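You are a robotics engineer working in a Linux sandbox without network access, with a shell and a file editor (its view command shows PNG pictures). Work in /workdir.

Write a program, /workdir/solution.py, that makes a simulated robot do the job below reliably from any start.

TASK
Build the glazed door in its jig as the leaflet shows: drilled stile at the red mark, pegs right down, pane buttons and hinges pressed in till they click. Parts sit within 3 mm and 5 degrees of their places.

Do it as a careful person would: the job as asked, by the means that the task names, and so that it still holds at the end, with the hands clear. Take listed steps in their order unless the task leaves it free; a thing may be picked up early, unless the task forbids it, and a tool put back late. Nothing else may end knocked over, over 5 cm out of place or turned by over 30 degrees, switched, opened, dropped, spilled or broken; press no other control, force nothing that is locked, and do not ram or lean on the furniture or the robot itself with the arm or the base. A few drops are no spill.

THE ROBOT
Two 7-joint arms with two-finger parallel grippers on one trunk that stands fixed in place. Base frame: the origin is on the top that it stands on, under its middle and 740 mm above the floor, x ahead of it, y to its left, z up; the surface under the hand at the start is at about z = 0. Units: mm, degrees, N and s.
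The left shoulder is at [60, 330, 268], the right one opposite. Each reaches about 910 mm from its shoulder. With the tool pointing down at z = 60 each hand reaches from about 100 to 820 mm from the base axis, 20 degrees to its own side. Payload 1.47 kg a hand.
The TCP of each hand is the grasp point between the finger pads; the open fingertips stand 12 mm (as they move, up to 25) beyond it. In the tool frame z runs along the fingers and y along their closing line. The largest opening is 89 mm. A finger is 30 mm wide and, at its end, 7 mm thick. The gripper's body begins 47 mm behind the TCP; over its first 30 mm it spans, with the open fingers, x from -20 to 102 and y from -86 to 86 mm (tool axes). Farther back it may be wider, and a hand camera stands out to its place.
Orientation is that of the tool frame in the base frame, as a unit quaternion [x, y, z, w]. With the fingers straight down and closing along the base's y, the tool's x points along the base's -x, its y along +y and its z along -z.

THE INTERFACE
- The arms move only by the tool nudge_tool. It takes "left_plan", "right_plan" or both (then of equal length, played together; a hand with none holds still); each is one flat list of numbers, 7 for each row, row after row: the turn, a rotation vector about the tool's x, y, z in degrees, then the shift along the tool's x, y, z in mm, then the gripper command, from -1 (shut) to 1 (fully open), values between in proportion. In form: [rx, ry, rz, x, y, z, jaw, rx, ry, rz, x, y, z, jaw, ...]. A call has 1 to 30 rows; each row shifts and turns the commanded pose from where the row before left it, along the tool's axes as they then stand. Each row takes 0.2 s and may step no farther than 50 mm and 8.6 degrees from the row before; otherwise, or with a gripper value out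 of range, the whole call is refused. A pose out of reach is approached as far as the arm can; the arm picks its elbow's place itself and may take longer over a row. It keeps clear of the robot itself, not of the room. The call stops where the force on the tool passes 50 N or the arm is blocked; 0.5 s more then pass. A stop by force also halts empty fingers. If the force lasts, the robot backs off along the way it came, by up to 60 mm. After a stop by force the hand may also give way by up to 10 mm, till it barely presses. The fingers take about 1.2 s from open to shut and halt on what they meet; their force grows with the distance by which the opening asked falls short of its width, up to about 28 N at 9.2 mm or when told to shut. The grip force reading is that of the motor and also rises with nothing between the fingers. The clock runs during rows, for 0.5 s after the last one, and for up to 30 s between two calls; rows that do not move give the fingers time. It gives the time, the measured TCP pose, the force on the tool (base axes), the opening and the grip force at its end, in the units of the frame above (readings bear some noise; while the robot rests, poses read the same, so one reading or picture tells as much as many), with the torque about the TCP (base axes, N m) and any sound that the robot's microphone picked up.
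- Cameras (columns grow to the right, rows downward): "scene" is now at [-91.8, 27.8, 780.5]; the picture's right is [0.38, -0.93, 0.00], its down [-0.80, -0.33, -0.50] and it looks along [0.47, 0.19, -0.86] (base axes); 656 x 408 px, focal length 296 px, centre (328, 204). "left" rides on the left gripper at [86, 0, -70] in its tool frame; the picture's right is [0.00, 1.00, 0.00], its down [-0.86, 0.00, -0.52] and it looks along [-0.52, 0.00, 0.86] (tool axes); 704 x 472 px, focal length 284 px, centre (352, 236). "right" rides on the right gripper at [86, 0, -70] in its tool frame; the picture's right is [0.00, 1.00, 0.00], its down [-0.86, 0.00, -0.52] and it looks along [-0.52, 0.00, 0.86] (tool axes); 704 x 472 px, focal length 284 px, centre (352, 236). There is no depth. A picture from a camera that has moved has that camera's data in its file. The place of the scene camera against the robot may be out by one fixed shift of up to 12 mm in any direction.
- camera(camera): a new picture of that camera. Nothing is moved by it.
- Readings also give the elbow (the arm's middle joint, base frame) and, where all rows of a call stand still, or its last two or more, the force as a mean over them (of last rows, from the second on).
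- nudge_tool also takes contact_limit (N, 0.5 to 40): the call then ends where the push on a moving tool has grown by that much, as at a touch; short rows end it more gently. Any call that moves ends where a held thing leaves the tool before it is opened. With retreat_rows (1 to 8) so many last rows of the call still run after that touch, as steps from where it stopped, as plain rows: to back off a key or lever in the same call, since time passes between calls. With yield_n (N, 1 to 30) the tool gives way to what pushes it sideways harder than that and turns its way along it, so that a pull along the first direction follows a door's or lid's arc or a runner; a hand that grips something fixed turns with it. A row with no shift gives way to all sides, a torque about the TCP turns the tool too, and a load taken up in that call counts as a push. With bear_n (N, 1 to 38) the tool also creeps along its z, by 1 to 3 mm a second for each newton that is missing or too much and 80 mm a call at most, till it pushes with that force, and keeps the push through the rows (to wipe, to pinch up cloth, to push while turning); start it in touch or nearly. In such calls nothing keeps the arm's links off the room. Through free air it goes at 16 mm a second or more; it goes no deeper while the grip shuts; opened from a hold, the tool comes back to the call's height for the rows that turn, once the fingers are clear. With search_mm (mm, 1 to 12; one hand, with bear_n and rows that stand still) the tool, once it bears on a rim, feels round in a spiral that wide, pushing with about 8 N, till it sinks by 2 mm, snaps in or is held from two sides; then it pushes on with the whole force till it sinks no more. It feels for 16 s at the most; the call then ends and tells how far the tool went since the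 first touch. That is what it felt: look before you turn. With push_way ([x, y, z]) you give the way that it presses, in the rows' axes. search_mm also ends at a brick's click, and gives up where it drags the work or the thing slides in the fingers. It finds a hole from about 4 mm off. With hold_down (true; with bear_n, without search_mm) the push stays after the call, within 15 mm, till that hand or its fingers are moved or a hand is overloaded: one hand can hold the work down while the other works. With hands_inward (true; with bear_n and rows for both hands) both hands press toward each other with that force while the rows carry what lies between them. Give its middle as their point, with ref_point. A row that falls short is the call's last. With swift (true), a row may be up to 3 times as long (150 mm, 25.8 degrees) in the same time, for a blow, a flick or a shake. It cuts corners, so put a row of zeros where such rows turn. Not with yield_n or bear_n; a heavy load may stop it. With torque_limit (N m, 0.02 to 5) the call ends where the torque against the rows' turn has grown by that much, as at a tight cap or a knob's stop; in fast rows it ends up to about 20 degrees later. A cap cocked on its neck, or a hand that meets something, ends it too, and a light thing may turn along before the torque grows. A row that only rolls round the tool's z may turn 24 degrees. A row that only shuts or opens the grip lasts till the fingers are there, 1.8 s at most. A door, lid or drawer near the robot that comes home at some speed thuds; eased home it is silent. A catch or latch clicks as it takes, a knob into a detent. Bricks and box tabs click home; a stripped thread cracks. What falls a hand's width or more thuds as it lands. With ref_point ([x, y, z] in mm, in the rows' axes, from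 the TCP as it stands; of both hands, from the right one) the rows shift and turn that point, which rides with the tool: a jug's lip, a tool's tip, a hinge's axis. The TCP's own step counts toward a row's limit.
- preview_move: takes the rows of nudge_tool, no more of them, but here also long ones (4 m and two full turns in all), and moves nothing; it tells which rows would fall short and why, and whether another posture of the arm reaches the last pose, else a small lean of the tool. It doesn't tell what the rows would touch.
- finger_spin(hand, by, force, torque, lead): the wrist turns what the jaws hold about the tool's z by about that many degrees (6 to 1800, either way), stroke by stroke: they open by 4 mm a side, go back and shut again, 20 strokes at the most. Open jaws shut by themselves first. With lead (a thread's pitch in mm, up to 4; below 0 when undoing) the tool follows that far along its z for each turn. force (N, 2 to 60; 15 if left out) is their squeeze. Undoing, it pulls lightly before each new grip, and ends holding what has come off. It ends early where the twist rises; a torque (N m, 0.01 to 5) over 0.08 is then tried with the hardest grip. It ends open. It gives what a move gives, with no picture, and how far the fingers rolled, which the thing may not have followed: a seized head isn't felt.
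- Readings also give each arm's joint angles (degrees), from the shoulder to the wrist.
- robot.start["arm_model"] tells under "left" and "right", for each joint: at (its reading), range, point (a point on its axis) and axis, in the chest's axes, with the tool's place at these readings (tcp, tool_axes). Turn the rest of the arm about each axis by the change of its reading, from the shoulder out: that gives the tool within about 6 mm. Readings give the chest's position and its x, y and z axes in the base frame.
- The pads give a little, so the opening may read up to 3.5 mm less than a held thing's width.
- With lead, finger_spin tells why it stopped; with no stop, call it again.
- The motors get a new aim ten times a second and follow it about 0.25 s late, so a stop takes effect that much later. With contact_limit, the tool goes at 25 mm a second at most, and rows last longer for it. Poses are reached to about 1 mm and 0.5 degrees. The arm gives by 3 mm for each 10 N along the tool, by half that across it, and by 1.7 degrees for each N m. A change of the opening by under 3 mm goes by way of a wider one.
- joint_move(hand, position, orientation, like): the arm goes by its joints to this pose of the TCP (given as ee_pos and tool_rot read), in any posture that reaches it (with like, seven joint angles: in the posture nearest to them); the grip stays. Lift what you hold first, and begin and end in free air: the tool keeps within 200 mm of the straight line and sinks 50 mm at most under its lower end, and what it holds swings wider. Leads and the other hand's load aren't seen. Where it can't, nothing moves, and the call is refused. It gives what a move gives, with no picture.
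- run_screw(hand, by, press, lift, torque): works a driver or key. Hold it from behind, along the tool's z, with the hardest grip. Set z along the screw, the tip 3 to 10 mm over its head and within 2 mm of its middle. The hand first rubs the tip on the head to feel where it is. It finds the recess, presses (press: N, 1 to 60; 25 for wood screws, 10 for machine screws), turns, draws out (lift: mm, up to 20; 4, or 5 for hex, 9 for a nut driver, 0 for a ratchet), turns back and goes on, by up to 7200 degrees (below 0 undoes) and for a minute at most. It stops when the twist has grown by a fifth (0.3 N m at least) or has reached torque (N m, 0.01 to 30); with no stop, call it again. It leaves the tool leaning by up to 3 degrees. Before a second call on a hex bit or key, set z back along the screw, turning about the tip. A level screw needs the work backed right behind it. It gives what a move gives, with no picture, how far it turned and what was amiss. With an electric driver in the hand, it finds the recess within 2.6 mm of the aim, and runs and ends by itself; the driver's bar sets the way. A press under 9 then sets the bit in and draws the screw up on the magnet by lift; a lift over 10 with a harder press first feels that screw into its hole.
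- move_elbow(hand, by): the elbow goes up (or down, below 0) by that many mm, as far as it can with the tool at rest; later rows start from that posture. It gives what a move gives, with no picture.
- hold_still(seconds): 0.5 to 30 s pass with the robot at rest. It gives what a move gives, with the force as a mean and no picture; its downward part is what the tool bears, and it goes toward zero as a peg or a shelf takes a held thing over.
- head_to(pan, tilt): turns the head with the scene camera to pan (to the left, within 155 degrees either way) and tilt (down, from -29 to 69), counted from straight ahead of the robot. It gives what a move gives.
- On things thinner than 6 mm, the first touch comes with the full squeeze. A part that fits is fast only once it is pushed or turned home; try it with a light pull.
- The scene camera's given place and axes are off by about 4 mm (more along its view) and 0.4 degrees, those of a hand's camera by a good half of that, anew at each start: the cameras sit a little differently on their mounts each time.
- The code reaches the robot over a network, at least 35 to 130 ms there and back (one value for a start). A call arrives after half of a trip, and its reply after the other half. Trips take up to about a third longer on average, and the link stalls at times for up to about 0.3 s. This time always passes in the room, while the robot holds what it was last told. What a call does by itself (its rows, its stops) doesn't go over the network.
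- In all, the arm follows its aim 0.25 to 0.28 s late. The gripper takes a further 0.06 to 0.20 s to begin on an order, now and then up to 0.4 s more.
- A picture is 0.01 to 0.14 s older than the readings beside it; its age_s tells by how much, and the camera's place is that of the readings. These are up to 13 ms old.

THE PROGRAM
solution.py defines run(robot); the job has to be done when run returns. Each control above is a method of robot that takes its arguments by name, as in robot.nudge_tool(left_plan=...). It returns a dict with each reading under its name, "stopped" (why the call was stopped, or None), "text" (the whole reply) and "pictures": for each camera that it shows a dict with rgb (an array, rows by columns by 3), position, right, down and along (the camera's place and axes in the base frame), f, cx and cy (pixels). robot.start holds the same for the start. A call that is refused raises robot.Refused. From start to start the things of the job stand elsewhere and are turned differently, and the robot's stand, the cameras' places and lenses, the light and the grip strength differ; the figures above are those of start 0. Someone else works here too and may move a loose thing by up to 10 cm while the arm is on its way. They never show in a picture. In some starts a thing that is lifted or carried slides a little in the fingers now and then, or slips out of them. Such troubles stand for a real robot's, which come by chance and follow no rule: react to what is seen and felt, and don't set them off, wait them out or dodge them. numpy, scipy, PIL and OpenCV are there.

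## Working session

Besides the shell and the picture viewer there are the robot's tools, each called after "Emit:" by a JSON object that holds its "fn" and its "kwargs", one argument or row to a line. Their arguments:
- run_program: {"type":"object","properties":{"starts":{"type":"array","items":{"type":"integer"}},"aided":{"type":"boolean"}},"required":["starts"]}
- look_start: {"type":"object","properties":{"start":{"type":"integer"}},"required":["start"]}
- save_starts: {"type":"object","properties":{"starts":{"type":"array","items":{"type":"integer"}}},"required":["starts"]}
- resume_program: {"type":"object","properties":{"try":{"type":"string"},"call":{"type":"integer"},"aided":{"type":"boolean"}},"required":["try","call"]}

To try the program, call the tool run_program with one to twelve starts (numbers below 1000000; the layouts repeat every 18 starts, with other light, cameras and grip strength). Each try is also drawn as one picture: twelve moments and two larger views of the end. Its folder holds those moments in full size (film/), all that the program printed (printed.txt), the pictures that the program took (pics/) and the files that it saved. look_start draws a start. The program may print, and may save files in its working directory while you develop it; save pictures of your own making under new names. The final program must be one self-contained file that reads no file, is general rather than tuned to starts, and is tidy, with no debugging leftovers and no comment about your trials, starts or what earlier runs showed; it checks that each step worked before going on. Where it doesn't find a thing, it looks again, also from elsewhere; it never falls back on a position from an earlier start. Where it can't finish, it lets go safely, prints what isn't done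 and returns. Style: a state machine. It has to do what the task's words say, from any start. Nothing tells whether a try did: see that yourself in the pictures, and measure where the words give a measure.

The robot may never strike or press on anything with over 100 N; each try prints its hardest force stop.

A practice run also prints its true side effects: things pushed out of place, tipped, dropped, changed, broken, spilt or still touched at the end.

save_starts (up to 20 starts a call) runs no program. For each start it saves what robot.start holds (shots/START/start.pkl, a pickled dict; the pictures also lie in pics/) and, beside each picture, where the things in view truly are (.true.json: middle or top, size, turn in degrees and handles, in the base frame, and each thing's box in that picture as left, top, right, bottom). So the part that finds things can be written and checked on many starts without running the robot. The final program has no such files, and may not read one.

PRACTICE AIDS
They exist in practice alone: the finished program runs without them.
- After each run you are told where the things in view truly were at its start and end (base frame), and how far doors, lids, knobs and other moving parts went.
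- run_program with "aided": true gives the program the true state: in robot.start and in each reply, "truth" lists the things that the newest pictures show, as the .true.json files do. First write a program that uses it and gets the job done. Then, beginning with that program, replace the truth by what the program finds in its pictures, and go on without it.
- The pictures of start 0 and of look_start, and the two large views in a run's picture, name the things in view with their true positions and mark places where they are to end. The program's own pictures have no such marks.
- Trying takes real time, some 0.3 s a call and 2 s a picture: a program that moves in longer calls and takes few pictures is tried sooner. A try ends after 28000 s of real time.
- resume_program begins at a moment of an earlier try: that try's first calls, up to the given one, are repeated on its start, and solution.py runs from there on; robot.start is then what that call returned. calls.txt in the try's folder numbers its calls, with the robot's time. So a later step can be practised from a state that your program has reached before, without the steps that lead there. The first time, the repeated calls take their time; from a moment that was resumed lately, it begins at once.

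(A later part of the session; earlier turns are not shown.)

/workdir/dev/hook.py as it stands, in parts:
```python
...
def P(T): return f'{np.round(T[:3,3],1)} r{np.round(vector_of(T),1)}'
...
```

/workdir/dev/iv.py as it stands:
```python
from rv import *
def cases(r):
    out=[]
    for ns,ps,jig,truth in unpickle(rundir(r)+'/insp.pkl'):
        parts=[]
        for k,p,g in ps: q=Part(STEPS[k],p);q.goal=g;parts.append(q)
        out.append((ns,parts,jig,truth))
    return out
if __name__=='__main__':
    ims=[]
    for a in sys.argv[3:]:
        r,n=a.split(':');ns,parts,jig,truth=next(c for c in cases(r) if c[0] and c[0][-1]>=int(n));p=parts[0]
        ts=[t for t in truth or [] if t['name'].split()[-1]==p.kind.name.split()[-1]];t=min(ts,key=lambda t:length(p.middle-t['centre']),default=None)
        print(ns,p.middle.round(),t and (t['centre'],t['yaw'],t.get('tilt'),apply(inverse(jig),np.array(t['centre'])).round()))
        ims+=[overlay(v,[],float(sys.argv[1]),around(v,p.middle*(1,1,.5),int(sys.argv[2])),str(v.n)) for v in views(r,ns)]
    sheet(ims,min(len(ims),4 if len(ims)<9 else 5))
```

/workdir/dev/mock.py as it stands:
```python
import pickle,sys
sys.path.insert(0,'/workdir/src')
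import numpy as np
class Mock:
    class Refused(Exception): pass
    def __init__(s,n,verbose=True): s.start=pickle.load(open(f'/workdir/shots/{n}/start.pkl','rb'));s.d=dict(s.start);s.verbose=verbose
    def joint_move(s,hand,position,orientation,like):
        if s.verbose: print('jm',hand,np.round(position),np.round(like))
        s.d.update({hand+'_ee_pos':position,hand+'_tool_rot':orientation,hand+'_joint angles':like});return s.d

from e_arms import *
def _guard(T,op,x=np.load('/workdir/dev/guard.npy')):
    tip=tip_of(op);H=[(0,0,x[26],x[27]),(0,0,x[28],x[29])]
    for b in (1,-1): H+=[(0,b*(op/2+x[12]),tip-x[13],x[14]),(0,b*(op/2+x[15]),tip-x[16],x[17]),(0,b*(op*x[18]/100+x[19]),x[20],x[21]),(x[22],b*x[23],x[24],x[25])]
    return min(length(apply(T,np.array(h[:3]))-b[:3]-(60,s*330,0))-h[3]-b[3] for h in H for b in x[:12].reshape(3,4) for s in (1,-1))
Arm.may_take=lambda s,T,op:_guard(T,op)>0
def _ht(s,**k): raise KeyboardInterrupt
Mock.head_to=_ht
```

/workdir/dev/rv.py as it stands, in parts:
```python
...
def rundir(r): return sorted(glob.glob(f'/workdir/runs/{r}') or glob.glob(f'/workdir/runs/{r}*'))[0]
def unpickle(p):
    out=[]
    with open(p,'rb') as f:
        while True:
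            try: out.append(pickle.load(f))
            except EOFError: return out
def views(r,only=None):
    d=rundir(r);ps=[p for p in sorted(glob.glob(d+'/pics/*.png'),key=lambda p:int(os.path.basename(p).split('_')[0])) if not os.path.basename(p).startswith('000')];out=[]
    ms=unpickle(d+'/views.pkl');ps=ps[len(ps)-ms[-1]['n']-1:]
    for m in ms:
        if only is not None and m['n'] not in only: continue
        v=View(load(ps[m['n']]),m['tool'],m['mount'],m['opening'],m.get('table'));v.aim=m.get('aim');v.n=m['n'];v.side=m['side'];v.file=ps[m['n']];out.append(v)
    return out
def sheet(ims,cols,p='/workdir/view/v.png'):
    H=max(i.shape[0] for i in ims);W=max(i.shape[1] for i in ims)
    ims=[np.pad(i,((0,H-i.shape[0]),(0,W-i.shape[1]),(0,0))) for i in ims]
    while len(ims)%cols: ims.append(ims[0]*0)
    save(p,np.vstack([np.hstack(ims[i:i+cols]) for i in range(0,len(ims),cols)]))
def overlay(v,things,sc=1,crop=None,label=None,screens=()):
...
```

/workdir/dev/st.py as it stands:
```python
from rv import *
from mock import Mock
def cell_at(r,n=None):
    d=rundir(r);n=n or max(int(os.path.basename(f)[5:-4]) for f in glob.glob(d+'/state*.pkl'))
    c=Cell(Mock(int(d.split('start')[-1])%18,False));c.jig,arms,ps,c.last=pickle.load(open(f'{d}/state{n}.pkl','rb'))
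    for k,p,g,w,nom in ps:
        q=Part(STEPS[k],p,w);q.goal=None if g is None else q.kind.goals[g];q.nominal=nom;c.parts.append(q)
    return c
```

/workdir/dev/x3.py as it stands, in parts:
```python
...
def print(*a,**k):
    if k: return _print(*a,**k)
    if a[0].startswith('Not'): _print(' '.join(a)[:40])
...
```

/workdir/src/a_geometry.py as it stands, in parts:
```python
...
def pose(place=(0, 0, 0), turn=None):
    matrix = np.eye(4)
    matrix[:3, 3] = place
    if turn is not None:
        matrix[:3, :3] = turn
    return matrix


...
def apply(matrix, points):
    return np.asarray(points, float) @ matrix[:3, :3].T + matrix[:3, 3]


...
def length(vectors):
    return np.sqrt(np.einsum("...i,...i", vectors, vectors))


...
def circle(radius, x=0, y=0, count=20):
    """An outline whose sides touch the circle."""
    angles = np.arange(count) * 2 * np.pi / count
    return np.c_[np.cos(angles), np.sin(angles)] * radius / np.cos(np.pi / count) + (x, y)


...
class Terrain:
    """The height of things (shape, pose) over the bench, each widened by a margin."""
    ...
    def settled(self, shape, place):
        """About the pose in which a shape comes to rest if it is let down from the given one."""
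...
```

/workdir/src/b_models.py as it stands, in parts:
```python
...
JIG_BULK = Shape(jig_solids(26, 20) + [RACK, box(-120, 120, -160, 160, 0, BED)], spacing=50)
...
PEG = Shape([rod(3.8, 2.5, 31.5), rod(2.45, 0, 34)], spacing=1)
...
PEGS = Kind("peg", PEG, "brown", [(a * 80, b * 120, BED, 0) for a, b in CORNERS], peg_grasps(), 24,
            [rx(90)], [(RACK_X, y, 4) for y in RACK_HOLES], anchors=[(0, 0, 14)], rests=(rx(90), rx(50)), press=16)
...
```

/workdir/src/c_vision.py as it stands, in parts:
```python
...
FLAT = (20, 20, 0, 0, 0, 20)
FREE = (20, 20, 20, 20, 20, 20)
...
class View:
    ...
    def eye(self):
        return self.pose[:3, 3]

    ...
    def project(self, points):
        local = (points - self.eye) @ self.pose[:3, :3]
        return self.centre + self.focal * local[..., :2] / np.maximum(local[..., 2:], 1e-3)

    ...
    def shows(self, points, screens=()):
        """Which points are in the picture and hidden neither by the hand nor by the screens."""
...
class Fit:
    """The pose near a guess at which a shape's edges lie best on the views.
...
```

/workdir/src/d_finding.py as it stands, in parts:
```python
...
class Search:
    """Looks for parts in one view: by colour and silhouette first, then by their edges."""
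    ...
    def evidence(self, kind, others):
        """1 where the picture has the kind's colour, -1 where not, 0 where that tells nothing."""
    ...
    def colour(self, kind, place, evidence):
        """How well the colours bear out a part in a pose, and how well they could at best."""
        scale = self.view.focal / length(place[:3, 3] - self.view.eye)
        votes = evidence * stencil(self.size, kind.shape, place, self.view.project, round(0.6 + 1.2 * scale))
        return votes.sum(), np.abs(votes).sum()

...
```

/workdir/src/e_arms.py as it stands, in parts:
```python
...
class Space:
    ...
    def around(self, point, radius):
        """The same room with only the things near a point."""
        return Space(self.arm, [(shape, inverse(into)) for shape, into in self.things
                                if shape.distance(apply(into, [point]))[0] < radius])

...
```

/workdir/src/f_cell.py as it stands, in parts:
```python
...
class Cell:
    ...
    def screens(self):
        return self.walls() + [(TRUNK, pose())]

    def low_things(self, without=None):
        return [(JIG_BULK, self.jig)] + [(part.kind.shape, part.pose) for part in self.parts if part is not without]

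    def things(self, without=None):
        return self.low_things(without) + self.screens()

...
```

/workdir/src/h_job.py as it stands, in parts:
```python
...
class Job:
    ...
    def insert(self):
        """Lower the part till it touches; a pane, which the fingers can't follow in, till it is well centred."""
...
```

View /workdir/view/v.png

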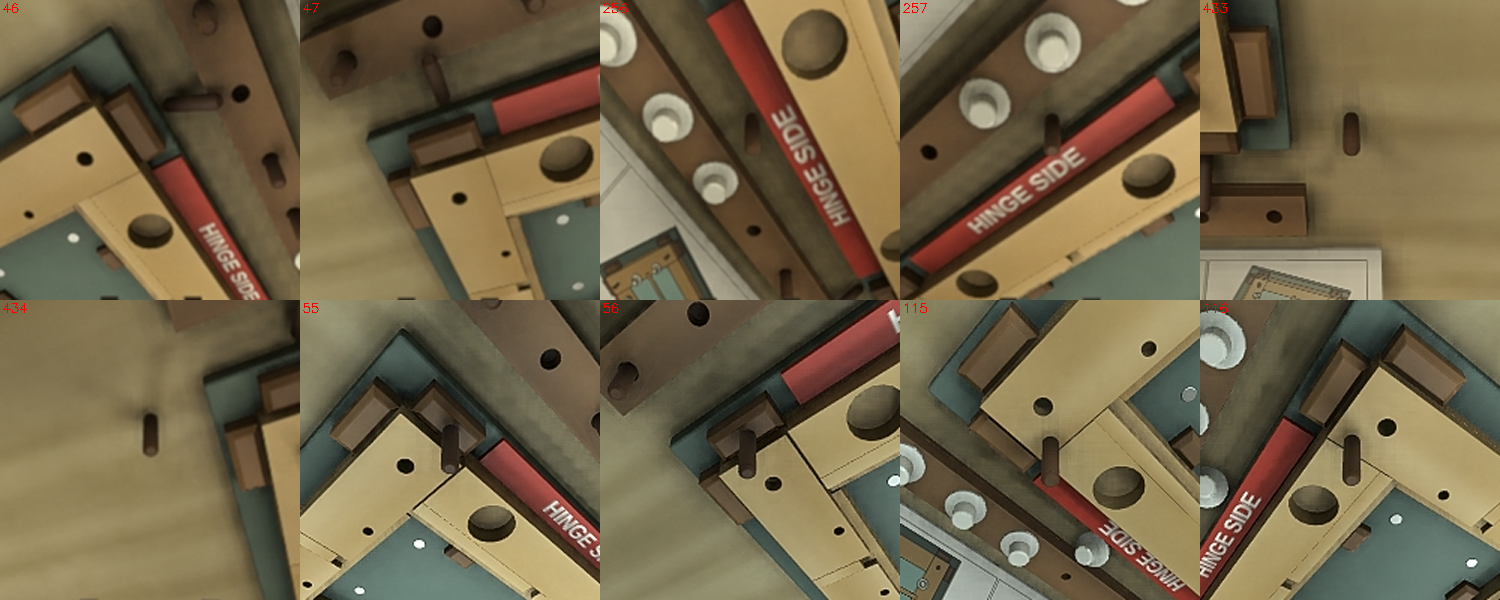

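```bash
cd /workdir/dev && cat > /tmp/h.py <<'E'
import sys;sys.path.insert(0,'/workdir/dev')
from iv import *
from st import *
ims=[]
for a in '022_start37:46 022_start37:256 022_start43:55 022_start43:115'.split():
    r,n=a.split(':');ns,parts,jig,truth=next(c for c in cases(r) if c[0] and c[0][-1]>=int(n));p=parts[0]
    t=min([t for t in truth if 'peg' in t['name']],key=lambda t:length(p.middle-t['centre']))
    c=cell_at(r);c.parts=parts;vs=views(r,ns);ss=[Search(v,jig,c.screens()) for v in vs]
    f=Fit(PEG,pose(np.array(t['centre'])-(0,0,17)),vs,FREE,(4,2,1),c.things(p));ev=[s.evidence(PEGS,parts[1:]) for s in ss]
    print(P(f.pose),round(f.score,2),round(f.share,2),[np.round(s.colour(PEGS,f.pose,e),2) for s,e in zip(ss,ev)],P(Terrain(c.low_things(p)).settled(PEG,p.pose)))
    for v,e in zip(vs,ev):
        v.rgb=v.rgb.copy();v.rgb[e>0]=(0,255,0);v.rgb[e==0]//=2;ims.append(overlay(v,[(PEG,f.pose)],1.5,around(v,p.middle*(1,1,.5),100)))
sheet(ims,4)
E
python3 /tmp/h.py
```

```text
[416.5 175.1  -9.7] r[ 7.5  1.4 -0.1] 0.2 1.0 [array([0.05, 0.98], dtype=float32), array([0.53, 0.88], dtype=float32)] [402.7 164.6  12.6] r[   7.3  -48.6 -101.2]
[408.6  24.1   0.5] r[ 0.2 -0.4  1.9] 0.5 1.0 [array([0.72, 0.9 ], dtype=float32), array([0.51, 0.8 ], dtype=float32)] [416.7  16.    1.6] r[-43.7  -9.5  62.1]
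[ 502.5 -166.2   24.8] r[ 0.6 -0.8 -1.1] 0.6 0.95 [array([0.36, 0.71], dtype=float32), array([0.5 , 0.69], dtype=float32)] [ 510.9 -176.4   27.7] r[ -7.9 -44.4 -66.7]
[ 647.6 -337.2   30.9] r[-0.5 -0.4  2.7] 0.74 1.0 [array([0.37, 0.45], dtype=float32), array([0.86, 1.  ], dtype=float32)] [ 655.2 -345.2   31.6] r[-49.2  13.2 113.6]
```

View /workdir/view/v.png

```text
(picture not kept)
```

```bash
cd /workdir/dev && cat > /tmp/h.py <<'E'
import sys;sys.path.insert(0,'/workdir/dev')
from st import *
for r in '016_start36 016_start38 020_start37 020_start43 020_start49 020_start53 013_start4'.split():
    c=cell_at(r);ms=unpickle(rundir(r)+'/views.pkl');res=[[],[]]
    for k,ns in enumerate((range(8,32),range(95,135,2))):
      for v in views(r,ns):
        g=cv2.GaussianBlur(v.rgb.astype(np.float32),(0,0),.6)[...,0]+5
        for h in PEGS.homes:
            ring=apply(c.jig@h,np.array([(0,0,10)]+[(x,y,10) for x,y in circle(10)]))
            if v.shows(ring,c.things()[1:] if k else c.screens()).all() and length((ring[0]-v.eye)[:2])<2.2*v.eye[2]:
                u=v.project(ring).round().astype(int);b=g[u[:,1],u[:,0]];f=Fit(PEG,c.jig@h,[v],FLAT,(2,1),[(JIG_BULK,c.jig)])
                res[k].append((b[0]/np.median(b[1:]),f.score))
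    print(r,*[f'{len(a)} {np.percentile(a,[0,10,50,90,100],axis=0).T.round(2).tolist()}' for a in res])
E
python3 /tmp/h.py
```

```text
016_start36 26 [[0.28, 0.37, 0.44, 0.62, 0.71], [0.2, 0.35, 0.52, 0.63, 0.68]] 22 [[0.12, 0.16, 0.25, 0.34, 0.38], [0.01, 0.03, 0.08, 0.1, 0.14]]Traceback (most recent call last):
  File "/tmp/h.py", line 13, in <module>
    print(r,*[f'{len(a)} {np.percentile(a,[0,10,50,90,100],axis=0).T.round(2).tolist()}' for a in res])
                          ~~~~~~~~~~~~~^^^^^^^^^^^^^^^^^^^^^^^^^^^
    return _quantile_unchecked(
        a, q, axis, out, overwrite_input, method, keepdims, weights)
    return _ureduce(a,
                    func=_quantile_ureduce_func,
    ...<5 lines>...
                    overwrite_input=overwrite_input,
                    method=method)
    r = func(a, **kwargs)
    result = _quantile(arr,
                       quantiles=q,
    ...<2 lines>...
                       out=out,
                       weights=wgt)
    slices_having_nans = np.isnan(arr[-1, ...])
                                  ~~~^^^^^^^^^
IndexError: index -1 is out of bounds for axis 0 with size 0
```

```bash
cd /workdir && wc -l src/*.py
```

```text
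  264 src/a_geometry.py
  278 src/b_models.py
  195 src/c_vision.py
  202 src/d_finding.py
  306 src/e_arms.py
  227 src/f_cell.py
  140 src/g_planning.py
  370 src/h_job.py
 1982 total
```

```bash
cd /workdir && cat src/d_finding.py
```

```text
from c_vision import *
# --------------------------------------------------------------------------- finding the parts

LOOKALIKES = {"wood": "brown", "brown": "wood", "pale": "glass", "glass": "pale"}
ASTRAY = [(0, 0, 0), (8, 0, 0), (-8, 0, 0), (0, 8, 0), (0, -8, 0), (0, 0, 7), (0, 0, -7)]


def colours_of(view):
    """Each pixel's redness, yellowness and brightness, as logarithms."""
    red, green, blue = np.moveaxis(np.log(cv2.GaussianBlur(view.rgb.astype(np.float32), (0, 0), 0.9) + 5), 2, 0)
    return np.dstack([red - green, green - blue, green])


def table_colour(view):
    colours = colours_of(view)
    red, yellow, bright = np.moveaxis(colours, 2, 0)
    return np.median(colours[(red > 0) & (red < 0.24) & (yellow > 0.26) & (bright > 4.3)], 0)


def filled(size, clouds, place, project):
    """The hulls of clouds of points, in a picture whose pixels the function gives for points."""
    image = np.zeros(size, np.uint8)
    for points in clouds:
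        corners = np.clip(project(apply(place, points)), -3000, 3000)
        cv2.fillConvexPoly(image, cv2.convexHull(np.round(corners * 16).astype(np.int32)), 1, shift=4)
    return image


def paint(size, shape, place, project):
    return filled(size, [solid.corners for solid in shape.solids], place, project)


def stencil(size, shape, place, project, blur=1):
    """Weights that ask for a colour within a silhouette and against it round about.

    A hinge mirrors the bench, so only its faces that look up count.
    """
    inside = paint(size, shape, place, project)
    core, ring = inside & (1 - grown(1 - inside, 1)), grown(inside, 3 * blur) - grown(inside, blur)
    if shape is HINGES.shape:
        core &= filled(size, [solid.corners[solid.corners @ normal > limit - 0.01] for solid in shape.solids
                              for normal, limit in zip(solid.normals, solid.limits) if normal @ place[2, :3] > 0.5],
                       place, project)
    return (core / max(core.sum(), 1) - ring / max(ring.sum(), 1)).astype(np.float32) / 2


def on_bench(points, jig, margin=0):
    x, y, _ = apply(inverse(jig), points).T
    return np.min([x - BENCH[0], BENCH[1] - x, y - BENCH[2], BENCH[3] - y], 0) > margin


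class Search:
    """Looks for parts in one view: by colour and silhouette first, then by their edges."""

    def __init__(self, view, jig, screens):
        self.view, self.jig, self.screens = view, jig, screens
        rows, columns = self.size = view.rgb.shape[:2]
        points = view.on_level(np.dstack(np.meshgrid(np.arange(1.5, columns, 4), np.arange(1.5, rows, 4))), 10)
        seen = self.covers(points.reshape(-1, 3)).reshape(points.shape[:2])
        self.open = cv2.resize(seen.astype(np.uint8), (columns, rows), interpolation=cv2.INTER_NEAREST)
        red, yellow, bright = np.moveaxis(colours_of(view) - view.table, 2, 0)
        bare = (np.abs(red) < 0.03) & (np.abs(yellow) < 0.08) & (self.open > 0)
        bright = bright - (np.median(bright[bare]) if bare.sum() > 5000 else 0)
        self.tones = {"wood": (red - 0.15 * yellow > 0.035) & (red - yellow < 0.07),
                      "brown": (red > 0.13) & (bright < -0.7),
                      "pale": (yellow < -0.11) & (red > -0.16) & (red < 0.01),
                      "glass": (red < -0.06) & (bright - 5 * yellow > 1.08)}

    def covers(self, points):
        """Which points are in plain view."""
        away = points - self.view.eye
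        seen = length(away[:, :2]) < -2.2 * away[:, 2]
        seen[seen] = self.view.shows(points[seen], self.screens)
        return seen

    def evidence(self, kind, others):
        """1 where the picture has the kind's colour, -1 where not, 0 where that tells nothing."""
        coloured, taken = self.tones[kind.tone], np.zeros(self.size, np.uint8)
        alike = [(part.kind.shape, part.pose) for part in others
                 if part.kind.tone == kind.tone or (part.kind.tone == LOOKALIKES[kind.tone] and part.goal is None)]
        for shape, place in alike + [(JIG_TIMBER, self.jig)] * (kind.tone in ("wood", "brown")):
            if (apply(place, shape.middle) - self.view.eye) @ self.view.pose[:3, 2] > 30:
                taken |= paint(self.size, shape, place, self.view.project)
        return (np.where(coloured, 1.0 - grown(taken, 2), -1) * self.open).astype(np.float32)

    def matches(self, evidence, pixels, shape, turn, level):
        """Ratings and poses of a shape that lies on a level and covers a blob."""
        eye, step = self.view.eye, max(shape.reach / 36, 0.9)
        height = level - ((shape.corners - shape.middle) @ turn[2]).min()
        blob = self.view.on_level(pixels, height)
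        middle = (blob.min(0) + blob.max(0)) / 2
        half = int(1.6 * shape.reach / step)
        play = int(min(np.ptp(blob, axis=0).max() / 2 / step + 4, 110))
        ticks = np.arange(-half - play, half + play + 1) * step
        grid = middle + np.stack(np.meshgrid(ticks, ticks, 0), -1)[:, :, 0]
        patch = cv2.remap(evidence, self.view.project(grid).astype(np.float32), None, cv2.INTER_LINEAR)

        def flatten(points):
            return (eye + (points - eye) * (height - eye[2]) / (points - eye)[:, 2:] - middle)[:, :2] / step + half

        found = []
        for yaw in range(0, 360, 4 if shape.reach > 45 else 12):
            place = pose(middle, rz(yaw) @ turn) @ pose(-shape.middle)
            weights = stencil((2 * half + 1,) * 2, shape, place, flatten)
            _, rating, _, spot = cv2.minMaxLoc(cv2.matchTemplate(patch, weights, cv2.TM_CCORR))
            found.append((rating, pose((*(np.array(spot) - play) * step, 0)) @ place))
        return [match for k, match in enumerate(found)
                if found[k - 1][0] < match[0] >= found[(k + 1) % len(found)][0]]

    def blobs(self, kind, evidence, least):
        """The patches of a kind's colour that are of about its size, as (spot, pixels)."""
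        count, labels, boxes, _ = cv2.connectedComponentsWithStats(
            cv2.morphologyEx((evidence > 0).astype(np.uint8), cv2.MORPH_OPEN, np.ones((3, 3))))
        size = np.prod(np.sort(np.ptp(kind.shape.corners, axis=0))[::2])
        for label in range(1, count):
            left, top, wide, high, area = boxes[label]
            pixels = np.argwhere(labels[top:top + high, left:left + wide] == label)[:, ::-1] + (left, top)
            spot, beside, below = self.view.on_level(pixels.mean(0) + [(0, 0), (1, 0), (0, 1)], 10)
            area = area * length(np.cross(beside - spot, below - spot))
            if least * size < area < 9 * kind.shape.reach ** 2 and on_bench(spot, self.jig, -30):
                yield spot, pixels

    def guesses(self, kind, evidence, pixels, terrain, turns):
        """Ratings and poses, the best first, in which a part may make up a blob."""
        levels = set(terrain.under(np.array([self.view.on_level(pixels.mean(0), z) for z in (10, 25, 36)])).round())
        levels |= {PANE_REST} if kind is PANES else {0.0}
        return sorted((match for turn in turns for level in levels
                       for match in self.matches(evidence, pixels, kind.shape, turn, level)),
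                      key=lambda match: -match[0])

    def colour(self, kind, place, evidence):
        """How well the colours bear out a part in a pose, and how well they could at best."""
        scale = self.view.focal / length(place[:3, 3] - self.view.eye)
        votes = evidence * stencil(self.size, kind.shape, place, self.view.project, round(0.6 + 1.2 * scale))
        return votes.sum(), np.abs(votes).sum()

    def near(self, part, evidence, terrain):
        """The likeliest poses of a part that may have tumbled from where it was last seen."""
        kind, eye = part.kind, self.view.eye
        rated = sorted((match for spot, pixels in self.blobs(kind, evidence, 0.12)
                        if length((spot - part.middle)[:2]) < kind.shape.reach + 70
                        for match in self.guesses(kind, evidence, pixels, terrain, [np.eye(3)] + kind.tumbles)[:16]),
                       key=lambda match: -match[0])
        guesses = [moved(part.pose, np.array([x, y, 0, 0, 0, yaw])) for x, y, yaw in ASTRAY]
        for _, place in rated[:32]:
            middle = apply(place, kind.shape.middle)
            height = apply(terrain.settled(kind.shape, place), kind.shape.middle)[2]
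            guesses.append(pose((middle - eye) * (height - middle[2]) / (middle - eye)[2]) @ place)
        guesses = [part.pose] + [place for _, place in rated[:10]] \
            + [terrain.settled(kind.shape, guess) for guess in guesses]
        fits = [Fit(kind.shape, guess, [self.view], (20, 20, 4, 8, 8, 20), (6, 3, 2), self.screens, 0.3)
                for guess in guesses]
        found = []
        for fit in sorted(fits, key=lambda fit: -fit.score * min(1, fit.share / 0.6)
                          - self.colour(kind, fit.pose, evidence)[0] / 2):
            if len(found) < 6 and all(max(gap(fit.pose, place)) > 3 for place in found):
                found.append(fit.pose)
        return found

    def judge(self, kind, guess, evidence, least=0.55, clear=1.0):
        """The part near a guess, with its worth: how well both edges and colour bear it out.

        At least so much of it has to be in view, and edges that score as clear suffice.
        A part in the rack counts for more; there, the pegs are of its colour and only edges tell.
        """
        screens = self.screens + [(JIG_BULK, self.jig)]
        scale = self.view.focal / length(guess[:3, 3] - self.view.eye)
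        spreads = (4, 2, 1) if kind.shape.reach * scale > 28 else (2, 1)
        fit = Fit(kind.shape, guess, [self.view], FLAT, spreads, screens)
        if fit.share < least or fit.score < 0.3:
            return None
        colour, at_best = self.colour(kind, fit.pose, evidence)
        if any(gap(fit.pose, self.jig @ home)[0] < 2.5 for home in kind.homes) and fit.pose[2, 2] > 0.99:
            colour = 1.3 if kind is PEGS else 1.3 * colour
        if fit.score < clear and colour < max(least, 0.72 * at_best):
            return None
        if fit.score < clear and kind in (DRILLED_STILE, PLAIN_STILE) and fit.pose[2, 2] > 0.9:
            rims = Fit(CUP_RIMS, fit.pose, [self.view], (1, 1, 0, 0, 0, 0.3), (2,), screens)
            if rims.share < 0.4 or (rims.score > 0.35) != (kind is DRILLED_STILE):
                return None
        return Part(kind, fit.pose, fit.score + colour + fit.share / 2, [self.view])

    def find(self, kinds, others, tumbled=(BUTTONS,)):
        """The parts of these kinds that the view shows besides the others, the surest first."""
        found, taken = [], np.zeros(self.size, np.uint8)
        for small in (False, True):
            known, seen = others + found, []
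            terrain = Terrain([(JIG_BULK, self.jig)] + [(part.kind.shape, part.pose) for part in known])
            for kind in (kind for kind in kinds if kind.round == small):
                evidence = self.evidence(kind, known)
                turns = [np.eye(3)] + (kind.tumbles if kind in tumbled else [])
                guesses = [self.jig @ home for home in kind.homes]
                for _, pixels in self.blobs(kind, evidence, 0.24):
                    rated = self.guesses(kind, evidence, pixels, terrain, turns)
                    guesses += [place for rating, place in rated[:4] if rating > max(0.5, rated[0][0] - 0.12)]
                seen += filter(None, (self.judge(kind, guess, evidence) for guess in guesses))
            for part in sorted(seen, key=lambda part: -part.worth):
                inside = paint(self.size, part.kind.shape, part.pose, self.view.project)
                if (inside & taken).sum() < 0.35 * inside.sum() and not any(map(part.overlaps, others)):
                    found.append(part)
                    taken |= inside
        return found
```

```bash
cd /workdir && cat src/f_cell.py
```

```text
from e_arms import *
# --------------------------------------------------------------------------- both arms at the bench

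NO_LOAD = np.zeros((0, 3))
PARKED = np.array([0, -45, 0, 90, 0, 135, 0.0])
LYING_HEIGHT, HEADROOM, HIGHEST_LIFT = 18.0, 9.0, 110.0
ALL_ROUND = np.arange(0, 360, 30)
STEEP, SLANTING = (-15, 0, 15, 30), (12, 25, 0, 40)


class Cell:
    """The two arms, the jig and the parts found so far; moves the arms among them."""

    def __init__(self, robot):
        self.robot = robot
        self.arms = [Arm(robot, "left"), Arm(robot, "right")]
        self.jig, self.parts, self.parked = None, [], set()

    def other(self, arm):
        return self.arms[arm is self.arms[0]]

    def walls(self):
        return [(LEAFLET, self.jig @ LEAFLET_IN_JIG), (WALL, self.jig)]

    def screens(self):
        return self.walls() + [(TRUNK, pose())]

    def low_things(self, without=None):
        return [(JIG_BULK, self.jig)] + [(part.kind.shape, part.pose) for part in self.parts if part is not without]

    def things(self, without=None):
        return self.low_things(without) + self.screens()

    # ----- moving

    def travel(self, arm, joints, tool=None, part=None, load=NO_LOAD):
        """Bring an arm, with the part that it carries, into a posture. False if there is no way."""
        tool = arm.forward(joints)[0][0] if tool is None else tool
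        other = self.other(arm)
        space = Space(arm, self.things(part) + [other.body(other.joints, 25)])
        barred = []
        while len(barred) < 4 and sum((leg[7:] == joints).all() for leg in barred) < 2:
            way = space.route(joints, load, barred)
            if way is None:
                break
            try:
                for posture in way:
                    leg = np.r_[arm.joints, posture]
                    arm.swing(posture, tool if posture is way[-1] else arm.forward(posture)[0][0])
                    if arm.stopped:
                        raise Trouble(f"the {arm.side} arm was stopped on its way: {arm.stopped}")
                return True
            except self.robot.Refused:
                barred.append(leg)
        arm.refused.append(tool)
        return False

    def lifts(self, tools, load, terrain):
        """How far tool poses have to rise for their load to pass just over everything."""
        points = carried(tools, load)
        return (np.maximum(terrain.under(points), LYING_HEIGHT) + HEADROOM - points[..., 2]).max(1)

    def glide(self, arm, end, load, terrain):
        """Carry a load low and slowly, so that a slip does little harm. False if there is no such way."""
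        other = self.other(arm)
        space = Space(arm, self.walls() + [other.body(other.joints, 25)])
        ways = sorted(level_ways(arm.aim, end),
                      key=lambda tools: (6 + terrain.under(carried(tools, load)).mean(1)).sum())
        for tools in ways:
            lifts = self.lifts(tools, load, terrain)
            tools[:, 2, 3] += (lifts - 12 * np.maximum(np.abs(np.subtract(*np.indices([len(lifts)] * 2))) - 1, 0)).max(1)
            joints = arm.follow([*tools, end]) if lifts.max() < HIGHEST_LIFT else None
            if joints is not None and space.arm_room(joints, arm.opening).min() > 0:
                log('  predicted', joints[-2].round(), len(tools), lifts.max().round())
                reached = arm.slide(*tools, pace=30, rest=2)
                if arm.stopped:
                    raise Trouble(f"the {arm.side} arm was stopped on its way: {arm.stopped}")
                return reached
        return False

    def park(self, arm):
        """Fold an arm up above its own base."""
        if arm not in self.parked and self.travel(arm, PARKED):
            self.parked.add(arm)

    def take_turn(self, arm):
        self.park(self.other(arm))
        self.parked.discard(arm)

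    def space(self, arm, without=None):
        """The room that an arm has while the other one is parked."""
        return Space(arm, self.things(without) + [self.other(arm).body(PARKED, 30)])

    # ----- looking

    def viewpoints(self, arm, target, distance, yaws, leans):
        """Postures, cheapest first, from which the hand camera has the target above the fingers."""
        space, found = self.space(arm), []
        sight = apply(MOUNT, distance * unit(np.array([0, -0.25, 1])))
        for yaw, lean in itertools.product(yaws, leans):
            tool = pose(target, pointing(yaw, lean)) @ pose(-sight)
            posture = space.posture(tool, WIDE)
            if posture and space.distances(apply(tool, finger_points(WIDE)), 20).min() > 15 and not any(
                    shape.hides(apply(inverse(place), [target + 10 * UP]), (inverse(place) @ tool @ MOUNT)[:3, 3])
                    for shape, place in self.screens()):
                found.append((posture[1] + abs(lean - leans[0]) / 40, posture[0]))
        return sorted(found, key=lambda entry: entry[0])

    def aim_camera(self, target, distance, arms=None, yaws=ALL_ROUND, leans=STEEP):
        """Point one of the hand cameras at the target; gives that arm, or None."""
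        choices = [(cost + 0.6 * (arm in self.parked), arm, joints) for arm in arms or self.arms
                   for cost, joints in self.viewpoints(arm, target, distance, yaws, leans)[:3]]
        for _, arm, joints in sorted(choices, key=lambda choice: choice[0]):
            self.take_turn(arm)
            if self.travel(arm, joints):
                return arm
        return None

    def search(self, arm):
        """Take a picture with an arm's camera, to look for parts in it."""
        other = self.other(arm)
        return Search(arm.look(), self.jig, self.screens() + [other.body(other.joints, 0)])

    def look_at(self, target, distance, yaws=ALL_ROUND, leans=STEEP):
        arm = self.aim_camera(target, distance, None, yaws, leans)
        return arm and self.search(arm)

    def look_twice(self, target, distance):
        """Up to two searches of the same spot, from well apart."""
        first = self.look_at(target, distance, leans=SLANTING)
        second = first and self.look_at(
            target, distance, yaw_of(first.view.tool) + np.arange(-100, 101, 20), SLANTING)
        return [search for search in (first, second or self.look_at(target, distance)) if search]

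    def calibrate(self, arm, first):
        """Find how the arm's camera really sits, from pictures of the jig from all sides."""
        pictures = []
        for yaw, distance, leans in ((0, 250, STEEP), (90, 175, SLANTING), (180, 210, STEEP),
                                     (270, 175, SLANTING), (45, 320, STEEP), (315, 320, STEEP)):
            away = self.jig[:3, 3] - arm.shoulder
            yaws = atan(away[1], away[0]) + arm.mirror[0] * (yaw + np.array([25, 45, 65]))
            if len(pictures) < 4 and self.aim_camera(apply(self.jig, (0, 0, BED)), distance, [arm], yaws, leans):
                pictures.append(self.robot.camera(camera=arm.side)["pictures"][arm.side])
                arm.view_of(pictures[-1])
        pictures.append(self.robot.start["pictures"][arm.side])
        views = [View(picture, pose(arm.offset) @ reported_pose(picture) @ inverse(MOUNT))
                 for picture in pictures]
        arm.mount, jig = gauge(views, self.jig, first)
        log('GAUGE', arm.side, P(jig.pose), jig.score, (arm.mount - MOUNT)[:3, 3])
        if jig.score < JIG_SCORE:
            raise Trouble(f"the {arm.side} camera's views of the jig don't agree")
        if first:
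            self.jig = raised(jig.pose, -jig.pose[2, 3])

    # ----- keeping track of the parts

    def missing(self):
        return [kind for kind in STEPS if sum(part.kind is kind for part in self.parts) < len(kind.goals)]

    def survey(self, around, distance, tumbled):
        """Look over the bench, outward from a point, until no part is missing."""
        kinds, known, sightings = self.missing(), list(self.parts), []
        grid = np.meshgrid(np.arange(BENCH[0] + 60, BENCH[1], 40), np.arange(BENCH[2] + 20, BENCH[3], 40), 10)
        unseen = apply(self.jig, np.stack(grid, -1).reshape(-1, 3))
        unseen = unseen[Space(None, self.screens()).distances(unseen) > 9]
        while len(unseen) > 3 and self.missing():
            crowds = np.exp(-(length(unseen[:, None] - unseen) / (0.45 * distance)) ** 2)
            hand = min(self.arms, key=lambda arm: arm in self.parked).shoulder
            best = (crowds @ np.exp(-length(unseen - around) / 300 - length(unseen - hand) / 500)).argmax()
            search, done = self.look_at(unseen[best], distance), crowds[best] > 0.8
            if search:
                sightings += search.find(kinds, known, tumbled)
                done |= (crowds[best] > 0.05) & np.all(
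                    [search.covers(unseen + (a * 25, b * 25, 0)) for a, b in CORNERS], 0)
            unseen = unseen[~done]
            self.adopt(known, sightings, len(unseen) <= 3)
            log('SURVEY', len(unseen), [k.name for k in self.missing()])

    def adopt(self, known, sightings, last):
        """Take the surest sightings for the parts; once all seem there, inspect the doubtful ones."""
        while True:
            self.parts = list(known)
            for part in sorted(sightings, key=lambda part: -part.worth):
                if part.kind in self.missing() and not any(new.explains(part) for new in self.parts[len(known):]):
                    self.parts.append(part)
            doubtful = [part for part in self.parts if part.worth < SURE and not self.in_rack(part)]
            if not doubtful or (self.missing() and not last):
                return
            if not self.inspect(doubtful[0]):
                sightings.remove(doubtful[0])

    def inspect(self, part):
        """Find from two close views just how a part lies. False if it isn't there."""
        return self.locate(part, self.look_twice(part.middle * (1, 1, 0.5), 180 + part.kind.shape.reach))

    def locate(self, part, searches):
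        kind, others = part.kind, [other for other in self.parts if other is not part]
        views, screens = [search.view for search in searches], self.things(part)
        terrain = Terrain(self.low_things(part))
        evidence = {search: search.evidence(kind, others) for search in searches}
        dbg(views, [part], others, self.jig)

        def worth(fit):
            if any(map(Part(kind, fit.pose).overlaps, others)) or apply(fit.pose, kind.shape.corners)[:, 2].min() < -3:
                return 0.0
            colour = np.mean([search.colour(kind, fit.pose, evidence[search])[0] for search in searches])
            return fit.score * min(1, fit.share / 0.5) + colour / 2

        guesses = [pose(depth * unit(place[:3, 3] - search.view.eye)) @ place for search in searches
                   for place in search.near(part, evidence[search], terrain) for depth in (0, -7, 7)]
        best = max((Fit(kind.shape, guess, views, FREE, (4, 2, 1), screens) for guess in guesses),
                   key=worth, default=None)
        log('INSPECT', kind.name, part.middle.round(), '%.2f' % part.worth, '->', best and (apply(best.pose, kind.shape.middle).round(1).tolist(), 'tilt %.0f %.2f %.2f' % (acos(best.pose[2, 2]), best.score, worth(best))))
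        if best is None or worth(best) < 0.72:
            return False
        if acos(best.pose[2, 2]) < 3 - kind.shape.reach / 65:
            height = best.pose[2, 3] * (best.pose[2, 3] > 1.2)
            best = Fit(kind.shape, pose((*best.pose[:2, 3], height), rz(yaw_of(best.pose))), views, FLAT,
                       (2, 1), screens)
        part.pose, part.views, part.worth = best.pose, views, INSPECTED
        if kind.round:
            x, y, z = part.pose[:3, 2]
            part.pose = pose(part.pose[:3, 3], rz(atan(x, -y)) @ rx(acos(z)))
        return True

    def in_rack(self, part):
        return part.level and any(gap(part.pose, self.jig @ home)[0] < 2.5 for home in part.kind.homes)
```

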